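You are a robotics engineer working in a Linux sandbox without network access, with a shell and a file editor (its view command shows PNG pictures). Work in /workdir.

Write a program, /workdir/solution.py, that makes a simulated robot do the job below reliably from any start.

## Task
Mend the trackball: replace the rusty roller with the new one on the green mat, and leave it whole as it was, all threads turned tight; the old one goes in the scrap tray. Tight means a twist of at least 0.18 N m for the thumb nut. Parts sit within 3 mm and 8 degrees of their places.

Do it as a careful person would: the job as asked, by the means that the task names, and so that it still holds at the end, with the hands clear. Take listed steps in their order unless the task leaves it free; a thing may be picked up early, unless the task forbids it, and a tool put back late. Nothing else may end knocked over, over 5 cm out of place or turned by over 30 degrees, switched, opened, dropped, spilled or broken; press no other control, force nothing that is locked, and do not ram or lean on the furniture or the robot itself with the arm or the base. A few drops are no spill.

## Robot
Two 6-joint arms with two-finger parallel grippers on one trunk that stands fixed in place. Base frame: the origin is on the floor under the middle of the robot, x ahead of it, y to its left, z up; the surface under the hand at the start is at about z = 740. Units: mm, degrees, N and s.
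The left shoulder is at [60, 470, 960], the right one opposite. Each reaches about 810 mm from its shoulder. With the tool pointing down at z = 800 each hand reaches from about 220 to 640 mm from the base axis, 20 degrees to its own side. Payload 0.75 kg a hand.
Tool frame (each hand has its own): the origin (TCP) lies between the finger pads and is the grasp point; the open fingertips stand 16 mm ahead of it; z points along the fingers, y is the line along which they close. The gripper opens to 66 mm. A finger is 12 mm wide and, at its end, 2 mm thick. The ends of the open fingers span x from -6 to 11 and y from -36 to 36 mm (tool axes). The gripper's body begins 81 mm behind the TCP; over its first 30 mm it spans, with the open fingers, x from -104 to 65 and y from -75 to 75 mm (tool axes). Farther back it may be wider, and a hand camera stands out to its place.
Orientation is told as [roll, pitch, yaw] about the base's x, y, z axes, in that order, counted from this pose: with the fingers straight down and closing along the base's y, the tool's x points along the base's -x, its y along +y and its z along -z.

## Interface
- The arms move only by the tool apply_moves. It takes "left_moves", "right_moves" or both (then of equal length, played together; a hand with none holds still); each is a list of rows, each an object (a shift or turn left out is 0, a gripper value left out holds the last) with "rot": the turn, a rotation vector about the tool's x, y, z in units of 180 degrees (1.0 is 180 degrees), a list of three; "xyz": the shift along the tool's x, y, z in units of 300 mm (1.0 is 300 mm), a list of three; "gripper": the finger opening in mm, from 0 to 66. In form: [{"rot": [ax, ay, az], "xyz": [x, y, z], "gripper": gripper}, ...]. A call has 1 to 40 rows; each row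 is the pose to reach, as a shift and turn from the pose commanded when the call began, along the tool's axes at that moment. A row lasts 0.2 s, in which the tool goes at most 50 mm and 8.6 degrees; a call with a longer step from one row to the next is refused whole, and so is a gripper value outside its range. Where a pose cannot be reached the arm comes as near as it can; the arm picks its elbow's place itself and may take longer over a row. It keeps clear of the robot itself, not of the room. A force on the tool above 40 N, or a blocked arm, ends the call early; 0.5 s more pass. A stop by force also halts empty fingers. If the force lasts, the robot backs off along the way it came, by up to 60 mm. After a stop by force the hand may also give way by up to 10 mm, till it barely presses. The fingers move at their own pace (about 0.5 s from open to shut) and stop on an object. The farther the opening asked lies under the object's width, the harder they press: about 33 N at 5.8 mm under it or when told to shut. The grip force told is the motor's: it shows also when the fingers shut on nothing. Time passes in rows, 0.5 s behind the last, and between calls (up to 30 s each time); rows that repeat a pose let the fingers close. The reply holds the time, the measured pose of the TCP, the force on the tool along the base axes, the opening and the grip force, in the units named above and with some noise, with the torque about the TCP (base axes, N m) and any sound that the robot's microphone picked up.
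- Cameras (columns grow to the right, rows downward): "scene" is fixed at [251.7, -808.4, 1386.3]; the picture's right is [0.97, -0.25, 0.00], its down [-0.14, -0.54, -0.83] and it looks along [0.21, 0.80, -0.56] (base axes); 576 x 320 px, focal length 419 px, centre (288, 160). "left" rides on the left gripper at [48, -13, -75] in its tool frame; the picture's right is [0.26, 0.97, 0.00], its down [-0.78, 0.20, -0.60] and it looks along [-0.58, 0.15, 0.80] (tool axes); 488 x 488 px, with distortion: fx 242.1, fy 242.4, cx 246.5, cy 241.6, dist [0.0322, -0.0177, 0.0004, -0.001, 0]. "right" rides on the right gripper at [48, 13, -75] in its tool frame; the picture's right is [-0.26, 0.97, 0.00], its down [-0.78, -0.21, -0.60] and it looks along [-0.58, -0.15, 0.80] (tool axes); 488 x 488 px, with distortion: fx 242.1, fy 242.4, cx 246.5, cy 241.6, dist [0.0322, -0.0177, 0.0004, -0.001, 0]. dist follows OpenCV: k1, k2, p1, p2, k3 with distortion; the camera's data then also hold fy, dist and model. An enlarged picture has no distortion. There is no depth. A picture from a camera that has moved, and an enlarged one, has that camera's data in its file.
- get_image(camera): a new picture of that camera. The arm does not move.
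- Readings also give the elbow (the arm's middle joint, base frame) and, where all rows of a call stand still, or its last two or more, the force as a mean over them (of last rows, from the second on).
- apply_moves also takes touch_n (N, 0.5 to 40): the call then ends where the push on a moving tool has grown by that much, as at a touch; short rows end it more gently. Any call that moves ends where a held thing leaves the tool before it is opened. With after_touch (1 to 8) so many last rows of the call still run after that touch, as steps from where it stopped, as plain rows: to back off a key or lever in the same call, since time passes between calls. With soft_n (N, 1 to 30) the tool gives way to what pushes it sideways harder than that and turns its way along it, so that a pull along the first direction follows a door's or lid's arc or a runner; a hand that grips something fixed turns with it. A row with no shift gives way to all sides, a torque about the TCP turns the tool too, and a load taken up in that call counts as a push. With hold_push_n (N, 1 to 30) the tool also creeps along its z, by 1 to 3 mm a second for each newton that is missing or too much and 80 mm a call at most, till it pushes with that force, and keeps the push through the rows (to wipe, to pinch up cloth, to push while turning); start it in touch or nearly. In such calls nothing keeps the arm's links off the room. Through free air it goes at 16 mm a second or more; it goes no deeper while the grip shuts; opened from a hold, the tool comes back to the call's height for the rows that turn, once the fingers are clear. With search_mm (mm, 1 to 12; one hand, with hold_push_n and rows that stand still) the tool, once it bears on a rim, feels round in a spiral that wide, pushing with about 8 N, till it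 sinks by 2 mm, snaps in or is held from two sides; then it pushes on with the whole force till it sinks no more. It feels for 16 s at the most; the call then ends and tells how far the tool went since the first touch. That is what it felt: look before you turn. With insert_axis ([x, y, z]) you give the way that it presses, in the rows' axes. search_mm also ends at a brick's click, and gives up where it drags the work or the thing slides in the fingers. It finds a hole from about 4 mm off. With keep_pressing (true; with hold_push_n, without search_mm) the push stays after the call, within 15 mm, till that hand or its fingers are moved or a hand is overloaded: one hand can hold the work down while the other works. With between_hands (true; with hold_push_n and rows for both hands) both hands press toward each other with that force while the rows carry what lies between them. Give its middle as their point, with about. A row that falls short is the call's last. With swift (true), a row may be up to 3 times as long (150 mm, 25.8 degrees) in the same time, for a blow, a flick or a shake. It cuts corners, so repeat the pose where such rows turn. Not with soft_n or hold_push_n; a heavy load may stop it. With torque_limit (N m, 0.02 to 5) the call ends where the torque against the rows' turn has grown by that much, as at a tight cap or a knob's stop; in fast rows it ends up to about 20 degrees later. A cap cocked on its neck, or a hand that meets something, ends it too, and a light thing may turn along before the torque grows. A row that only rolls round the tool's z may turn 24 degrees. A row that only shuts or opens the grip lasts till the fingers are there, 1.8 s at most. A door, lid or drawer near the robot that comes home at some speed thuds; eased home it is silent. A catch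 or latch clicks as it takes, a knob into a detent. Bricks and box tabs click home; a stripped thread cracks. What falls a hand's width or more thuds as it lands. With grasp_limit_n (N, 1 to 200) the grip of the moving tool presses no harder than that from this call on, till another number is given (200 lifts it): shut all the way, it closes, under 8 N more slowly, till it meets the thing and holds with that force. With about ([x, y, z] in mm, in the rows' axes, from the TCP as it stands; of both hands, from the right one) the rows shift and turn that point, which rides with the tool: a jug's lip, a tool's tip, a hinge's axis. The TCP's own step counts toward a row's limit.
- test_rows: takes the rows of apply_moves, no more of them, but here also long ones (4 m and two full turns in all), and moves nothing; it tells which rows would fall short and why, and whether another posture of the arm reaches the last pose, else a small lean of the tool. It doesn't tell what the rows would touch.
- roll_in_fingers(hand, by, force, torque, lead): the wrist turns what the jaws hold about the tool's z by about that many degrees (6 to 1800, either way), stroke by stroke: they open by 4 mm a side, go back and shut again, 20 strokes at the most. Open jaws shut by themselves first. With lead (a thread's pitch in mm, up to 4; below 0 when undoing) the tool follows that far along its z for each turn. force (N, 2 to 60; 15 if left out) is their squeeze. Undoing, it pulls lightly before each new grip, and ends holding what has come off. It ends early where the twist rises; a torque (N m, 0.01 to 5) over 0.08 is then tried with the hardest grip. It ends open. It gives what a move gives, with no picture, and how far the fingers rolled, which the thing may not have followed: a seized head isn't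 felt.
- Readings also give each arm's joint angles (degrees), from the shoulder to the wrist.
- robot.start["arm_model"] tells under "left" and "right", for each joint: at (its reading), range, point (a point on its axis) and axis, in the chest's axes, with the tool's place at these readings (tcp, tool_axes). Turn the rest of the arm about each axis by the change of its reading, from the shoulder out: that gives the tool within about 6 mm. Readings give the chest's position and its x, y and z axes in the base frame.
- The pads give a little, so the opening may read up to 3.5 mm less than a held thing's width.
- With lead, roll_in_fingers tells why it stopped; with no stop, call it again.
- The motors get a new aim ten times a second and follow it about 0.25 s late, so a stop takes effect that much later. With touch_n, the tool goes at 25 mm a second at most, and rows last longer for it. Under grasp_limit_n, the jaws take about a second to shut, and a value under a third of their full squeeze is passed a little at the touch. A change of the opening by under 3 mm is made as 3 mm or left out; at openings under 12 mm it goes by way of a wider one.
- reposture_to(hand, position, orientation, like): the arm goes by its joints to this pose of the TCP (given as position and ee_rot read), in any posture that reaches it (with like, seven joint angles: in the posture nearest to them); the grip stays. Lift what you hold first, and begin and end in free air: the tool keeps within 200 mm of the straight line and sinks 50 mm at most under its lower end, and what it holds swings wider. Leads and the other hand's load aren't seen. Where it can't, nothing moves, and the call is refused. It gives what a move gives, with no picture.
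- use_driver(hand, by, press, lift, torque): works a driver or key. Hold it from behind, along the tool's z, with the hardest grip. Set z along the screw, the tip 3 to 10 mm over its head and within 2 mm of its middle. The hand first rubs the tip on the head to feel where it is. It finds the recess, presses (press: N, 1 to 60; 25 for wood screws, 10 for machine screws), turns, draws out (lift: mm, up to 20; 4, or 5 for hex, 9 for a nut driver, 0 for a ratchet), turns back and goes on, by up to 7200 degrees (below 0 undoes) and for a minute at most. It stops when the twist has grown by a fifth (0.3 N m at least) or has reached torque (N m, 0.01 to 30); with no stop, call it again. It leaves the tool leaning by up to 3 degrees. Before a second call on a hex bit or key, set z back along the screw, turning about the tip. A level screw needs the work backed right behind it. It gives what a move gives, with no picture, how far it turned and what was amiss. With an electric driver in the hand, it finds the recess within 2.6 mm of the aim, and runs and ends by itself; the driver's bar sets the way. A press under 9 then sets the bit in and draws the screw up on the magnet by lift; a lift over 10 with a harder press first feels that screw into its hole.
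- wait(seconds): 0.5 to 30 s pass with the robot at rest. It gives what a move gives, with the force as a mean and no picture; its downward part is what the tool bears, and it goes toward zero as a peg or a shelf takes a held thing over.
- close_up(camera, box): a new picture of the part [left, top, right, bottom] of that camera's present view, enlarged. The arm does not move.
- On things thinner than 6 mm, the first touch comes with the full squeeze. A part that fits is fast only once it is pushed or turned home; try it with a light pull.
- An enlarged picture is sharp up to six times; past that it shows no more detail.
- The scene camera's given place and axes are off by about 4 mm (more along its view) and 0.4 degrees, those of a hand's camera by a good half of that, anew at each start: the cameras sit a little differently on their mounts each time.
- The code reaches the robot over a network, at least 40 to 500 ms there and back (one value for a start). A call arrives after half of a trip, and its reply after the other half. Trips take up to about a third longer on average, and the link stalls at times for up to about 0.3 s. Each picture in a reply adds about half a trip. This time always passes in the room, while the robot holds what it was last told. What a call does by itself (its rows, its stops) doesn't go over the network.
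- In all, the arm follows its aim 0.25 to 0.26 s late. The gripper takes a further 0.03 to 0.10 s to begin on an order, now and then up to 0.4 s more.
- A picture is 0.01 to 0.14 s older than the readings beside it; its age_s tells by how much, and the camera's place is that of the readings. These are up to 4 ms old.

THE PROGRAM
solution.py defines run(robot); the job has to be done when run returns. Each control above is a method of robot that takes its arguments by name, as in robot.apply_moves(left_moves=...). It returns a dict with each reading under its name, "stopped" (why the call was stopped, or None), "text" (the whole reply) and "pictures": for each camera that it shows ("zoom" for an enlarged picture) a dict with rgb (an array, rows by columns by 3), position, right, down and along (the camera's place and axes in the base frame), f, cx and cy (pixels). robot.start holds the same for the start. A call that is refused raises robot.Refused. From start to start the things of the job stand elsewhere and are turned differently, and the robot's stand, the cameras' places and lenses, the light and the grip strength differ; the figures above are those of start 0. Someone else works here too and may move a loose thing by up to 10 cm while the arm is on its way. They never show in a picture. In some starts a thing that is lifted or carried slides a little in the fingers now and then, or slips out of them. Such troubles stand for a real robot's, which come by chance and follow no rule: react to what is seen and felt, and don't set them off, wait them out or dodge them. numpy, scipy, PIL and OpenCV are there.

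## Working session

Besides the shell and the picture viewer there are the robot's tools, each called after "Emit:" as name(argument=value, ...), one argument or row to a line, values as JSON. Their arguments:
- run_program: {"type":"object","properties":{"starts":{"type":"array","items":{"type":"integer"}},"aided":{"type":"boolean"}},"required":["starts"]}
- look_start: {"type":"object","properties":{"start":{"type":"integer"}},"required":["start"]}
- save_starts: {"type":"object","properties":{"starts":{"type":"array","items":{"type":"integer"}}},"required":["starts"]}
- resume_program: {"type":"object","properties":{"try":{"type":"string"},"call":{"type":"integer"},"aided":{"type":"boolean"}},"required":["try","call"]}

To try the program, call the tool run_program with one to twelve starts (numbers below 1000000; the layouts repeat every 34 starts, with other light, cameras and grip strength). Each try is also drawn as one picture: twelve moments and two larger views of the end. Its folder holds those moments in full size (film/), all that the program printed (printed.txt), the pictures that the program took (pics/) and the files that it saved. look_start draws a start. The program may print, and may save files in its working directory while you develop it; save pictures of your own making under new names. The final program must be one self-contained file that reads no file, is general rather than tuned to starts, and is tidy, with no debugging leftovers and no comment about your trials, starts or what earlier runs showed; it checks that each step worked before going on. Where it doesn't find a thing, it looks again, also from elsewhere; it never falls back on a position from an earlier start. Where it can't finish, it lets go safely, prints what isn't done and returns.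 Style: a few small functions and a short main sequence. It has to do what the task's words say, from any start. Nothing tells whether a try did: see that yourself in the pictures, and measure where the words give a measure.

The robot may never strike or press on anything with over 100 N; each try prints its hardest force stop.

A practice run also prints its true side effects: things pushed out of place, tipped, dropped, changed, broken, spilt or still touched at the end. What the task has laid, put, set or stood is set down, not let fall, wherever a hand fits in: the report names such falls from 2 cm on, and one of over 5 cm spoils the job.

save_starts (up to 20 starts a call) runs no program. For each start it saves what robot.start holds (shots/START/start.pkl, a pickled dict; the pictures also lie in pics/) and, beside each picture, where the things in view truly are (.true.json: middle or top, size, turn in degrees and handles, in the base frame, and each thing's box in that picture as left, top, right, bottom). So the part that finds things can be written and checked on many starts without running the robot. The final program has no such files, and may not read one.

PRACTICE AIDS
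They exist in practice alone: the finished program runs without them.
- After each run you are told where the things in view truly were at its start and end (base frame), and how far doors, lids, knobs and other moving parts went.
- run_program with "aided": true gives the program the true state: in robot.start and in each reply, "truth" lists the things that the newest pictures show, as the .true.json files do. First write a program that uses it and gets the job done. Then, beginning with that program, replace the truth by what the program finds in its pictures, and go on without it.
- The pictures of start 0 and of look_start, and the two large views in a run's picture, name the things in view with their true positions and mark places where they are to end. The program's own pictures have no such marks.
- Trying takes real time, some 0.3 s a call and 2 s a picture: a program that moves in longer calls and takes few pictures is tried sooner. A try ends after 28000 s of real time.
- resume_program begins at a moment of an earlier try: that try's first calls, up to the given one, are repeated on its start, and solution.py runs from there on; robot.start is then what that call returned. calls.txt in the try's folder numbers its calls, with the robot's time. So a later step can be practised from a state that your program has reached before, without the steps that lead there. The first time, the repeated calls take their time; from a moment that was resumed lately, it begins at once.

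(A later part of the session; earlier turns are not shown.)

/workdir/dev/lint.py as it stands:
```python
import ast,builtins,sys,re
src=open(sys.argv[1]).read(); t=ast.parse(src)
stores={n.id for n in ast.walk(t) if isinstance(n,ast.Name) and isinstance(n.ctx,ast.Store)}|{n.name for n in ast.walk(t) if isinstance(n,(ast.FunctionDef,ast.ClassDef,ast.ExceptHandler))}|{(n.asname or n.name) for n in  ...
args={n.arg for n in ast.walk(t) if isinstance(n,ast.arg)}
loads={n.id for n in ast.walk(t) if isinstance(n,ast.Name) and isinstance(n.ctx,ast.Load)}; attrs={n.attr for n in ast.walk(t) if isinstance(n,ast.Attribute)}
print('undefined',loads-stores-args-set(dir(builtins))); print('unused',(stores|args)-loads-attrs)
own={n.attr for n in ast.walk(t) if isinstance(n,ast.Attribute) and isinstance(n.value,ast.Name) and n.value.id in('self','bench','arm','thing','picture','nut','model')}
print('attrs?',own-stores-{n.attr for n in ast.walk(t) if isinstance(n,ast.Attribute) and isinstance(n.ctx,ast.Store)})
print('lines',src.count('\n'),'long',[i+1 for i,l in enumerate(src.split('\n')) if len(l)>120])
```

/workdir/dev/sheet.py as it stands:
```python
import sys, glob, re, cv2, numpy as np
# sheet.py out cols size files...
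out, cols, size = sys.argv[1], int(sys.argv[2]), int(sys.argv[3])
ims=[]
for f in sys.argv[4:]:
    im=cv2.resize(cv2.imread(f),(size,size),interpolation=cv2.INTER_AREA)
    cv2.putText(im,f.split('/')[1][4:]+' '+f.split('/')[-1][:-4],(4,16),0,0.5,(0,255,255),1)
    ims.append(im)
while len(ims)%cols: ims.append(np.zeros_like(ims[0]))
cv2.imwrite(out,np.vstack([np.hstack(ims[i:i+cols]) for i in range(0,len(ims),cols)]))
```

View /workdir/view/open.png

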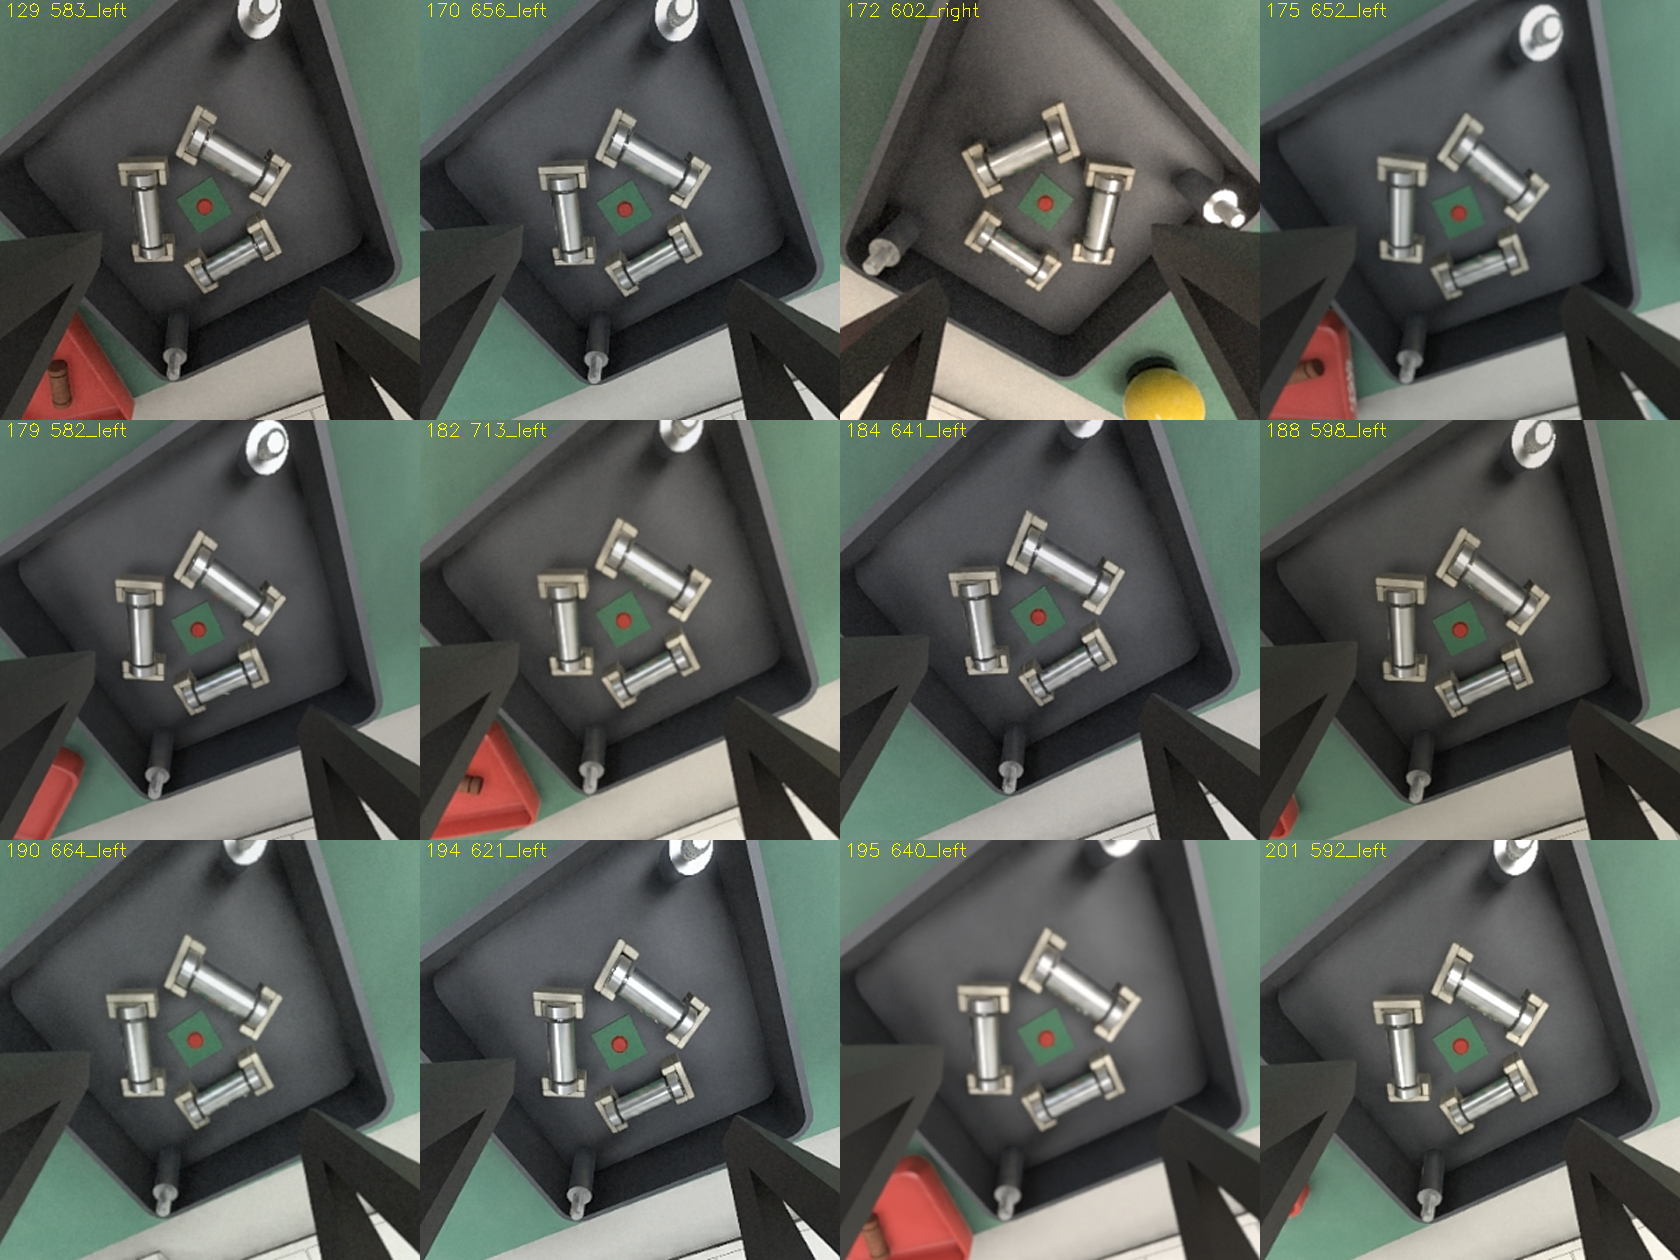

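```bash
cd /workdir; for r in runs/043_*; do echo -n "$r $(grep -c reposture $r/calls.txt); "; done; cat > dev/t93.py <<'EOF'
import glob,cv2,numpy as np,os
rows=[]
for run in sorted(glob.glob('/workdir/runs/043_*')):
    fs=sorted([f for f in glob.glob(run+'/pics/*.png') if '/000_' not in f],key=lambda f:int(f.split('/')[-1].split('_')[0]))
    calls=[l.split()[-1] for l in open(run+'/calls.txt') if l.strip()]
    k=0; pick=[]
    for c in calls:
        if c=='get_image': k+=1
        if c=='reposture_to' and k>5 and k<len(fs): pick.append(fs[k])
    ims=[cv2.resize(cv2.imread(f)[100:270,165:335],(84,84),interpolation=cv2.INTER_AREA) for f in pick]
    for im,f in zip(ims,pick): cv2.putText(im,os.path.basename(f).split('_')[0],(2,80),0,0.4,(255,0,255),1)
    ims+= [np.zeros((84,84,3),np.uint8)]*(22-len(ims)); row=np.hstack(ims[:22]); cv2.putText(row,run[-3:],(2,14),0,0.5,(255,0,0),2); rows.append(row)
cv2.imwrite('/workdir/view/picks.png',np.vstack(rows))
EOF
python3 dev/t93.py; R=runs/043_start175/pics; python3 dev/sheet.py view/s175.png 5 340 $(for n in 939 944 961 963 1007 1009 1015 1020 1042 1067; do echo $R/${n}_left.png; done)
```

```text
runs/043_start129 17; runs/043_start170 18; runs/043_start172 18; runs/043_start175 20; runs/043_start179 17; runs/043_start182 19; runs/043_start184 18; runs/043_start188 17; runs/043_start190 18; runs/043_start194 17; runs/043_start195 17; runs/043_start201 17; 
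```

View /workdir/view/picks.png

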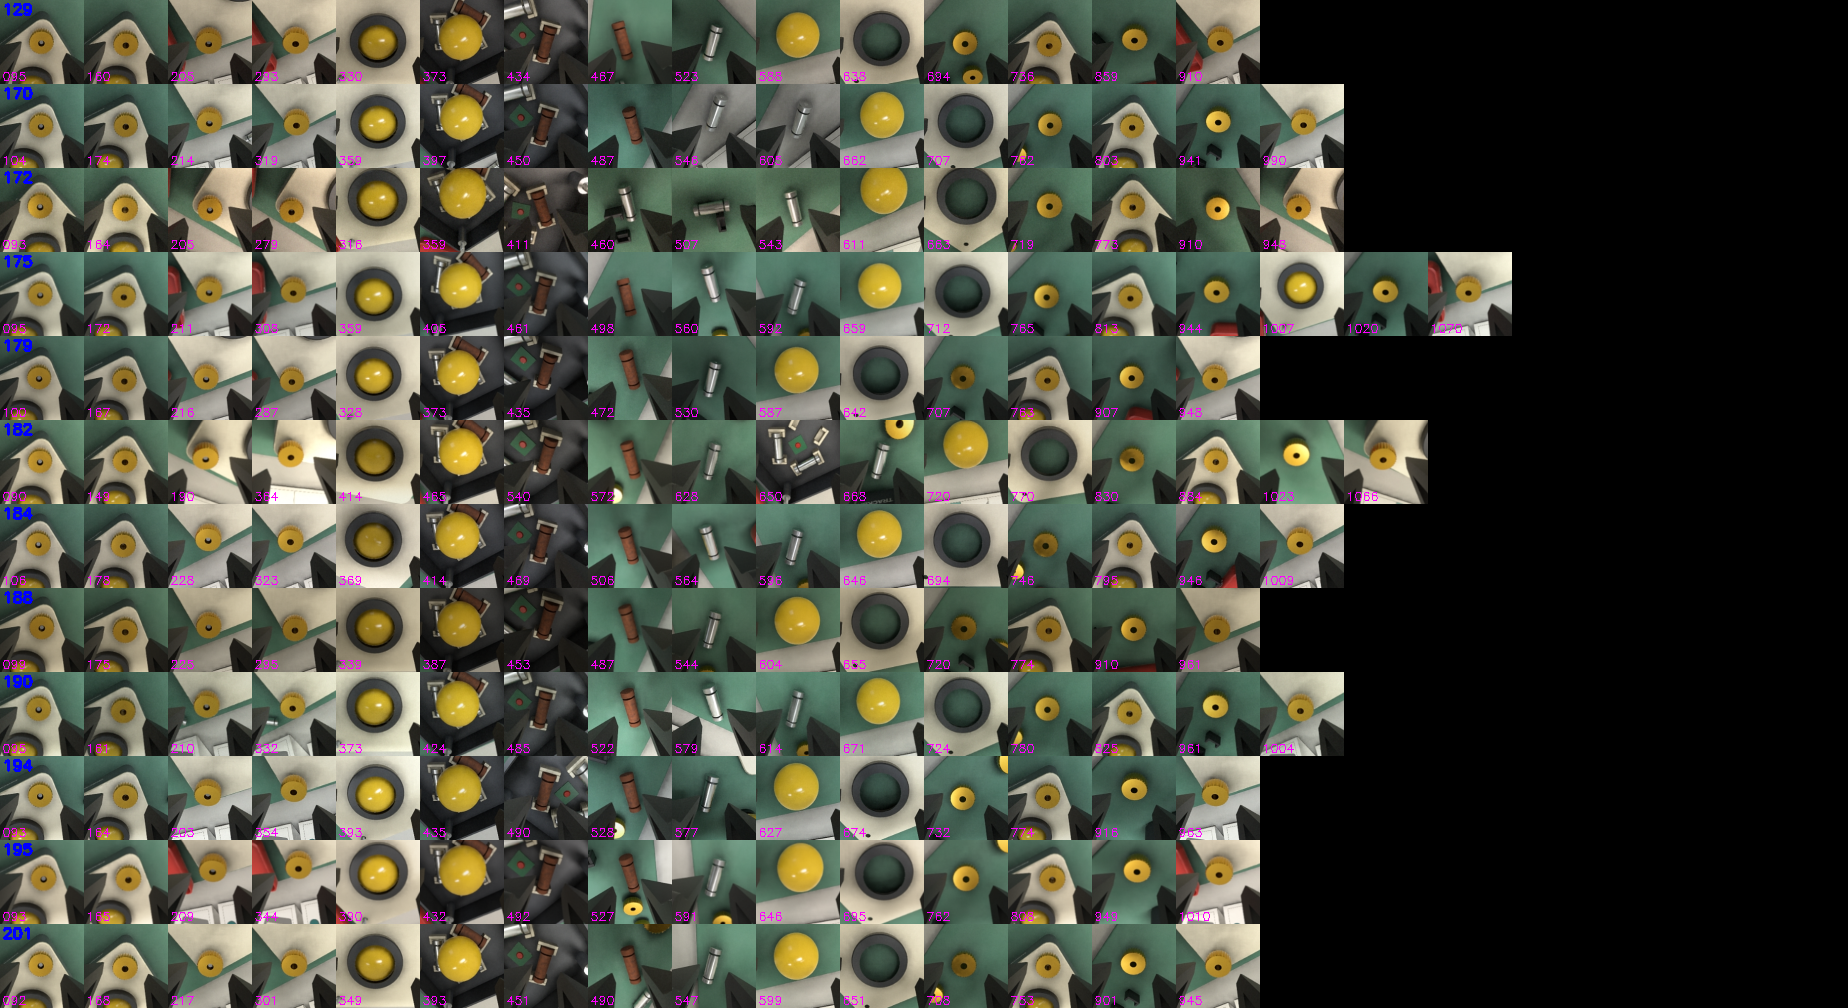

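View /workdir/view/s175.png

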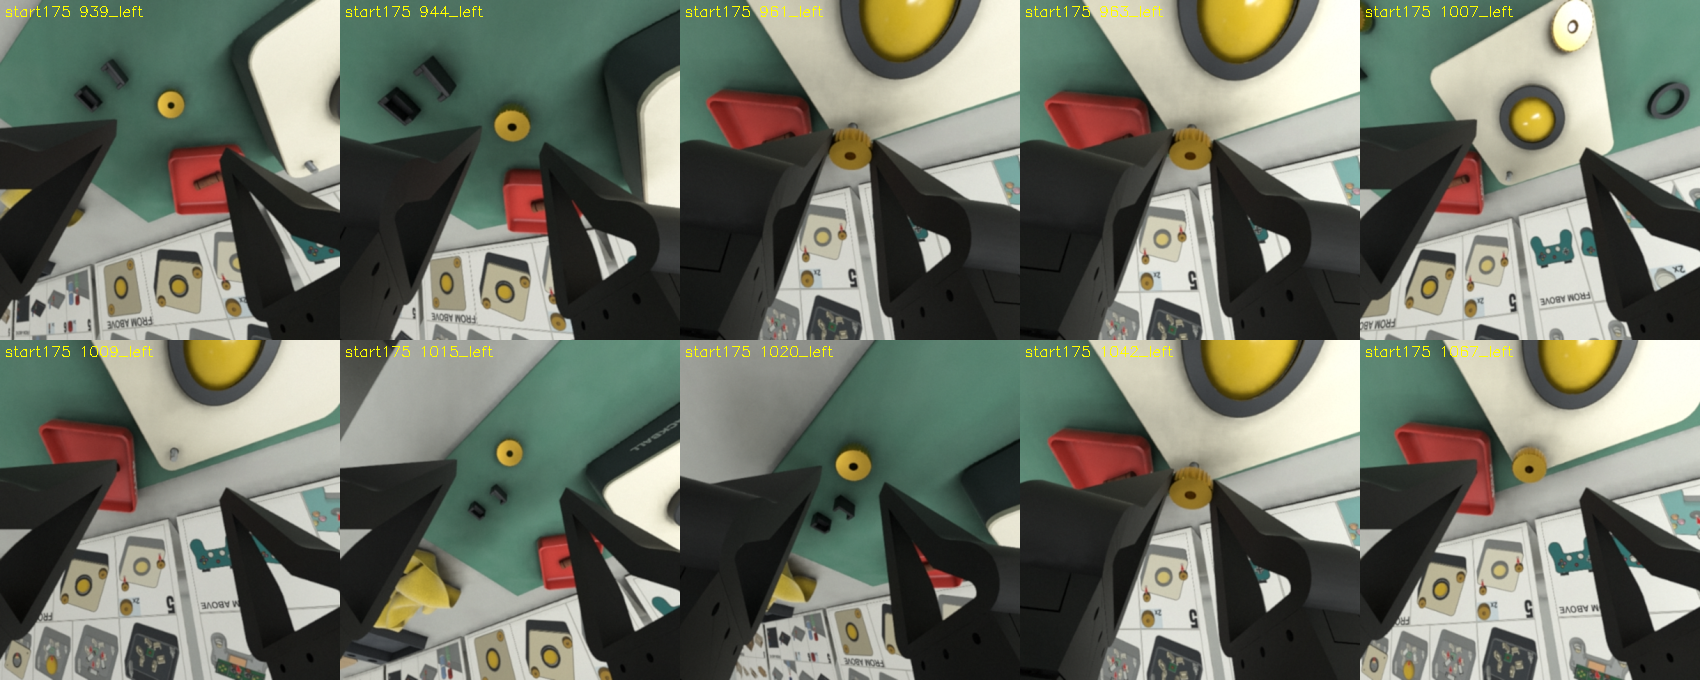

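```bash
cd /workdir; cmp solution.py runs/043_start201/solution.py && echo "solution.py is the version that ran"; python3 dev/lint.py solution.py
```

```text
solution.py is the version that ran
undefined set()
unused {'run', '_', '__init__'}
attrs? set()
lines 1440 long []
```

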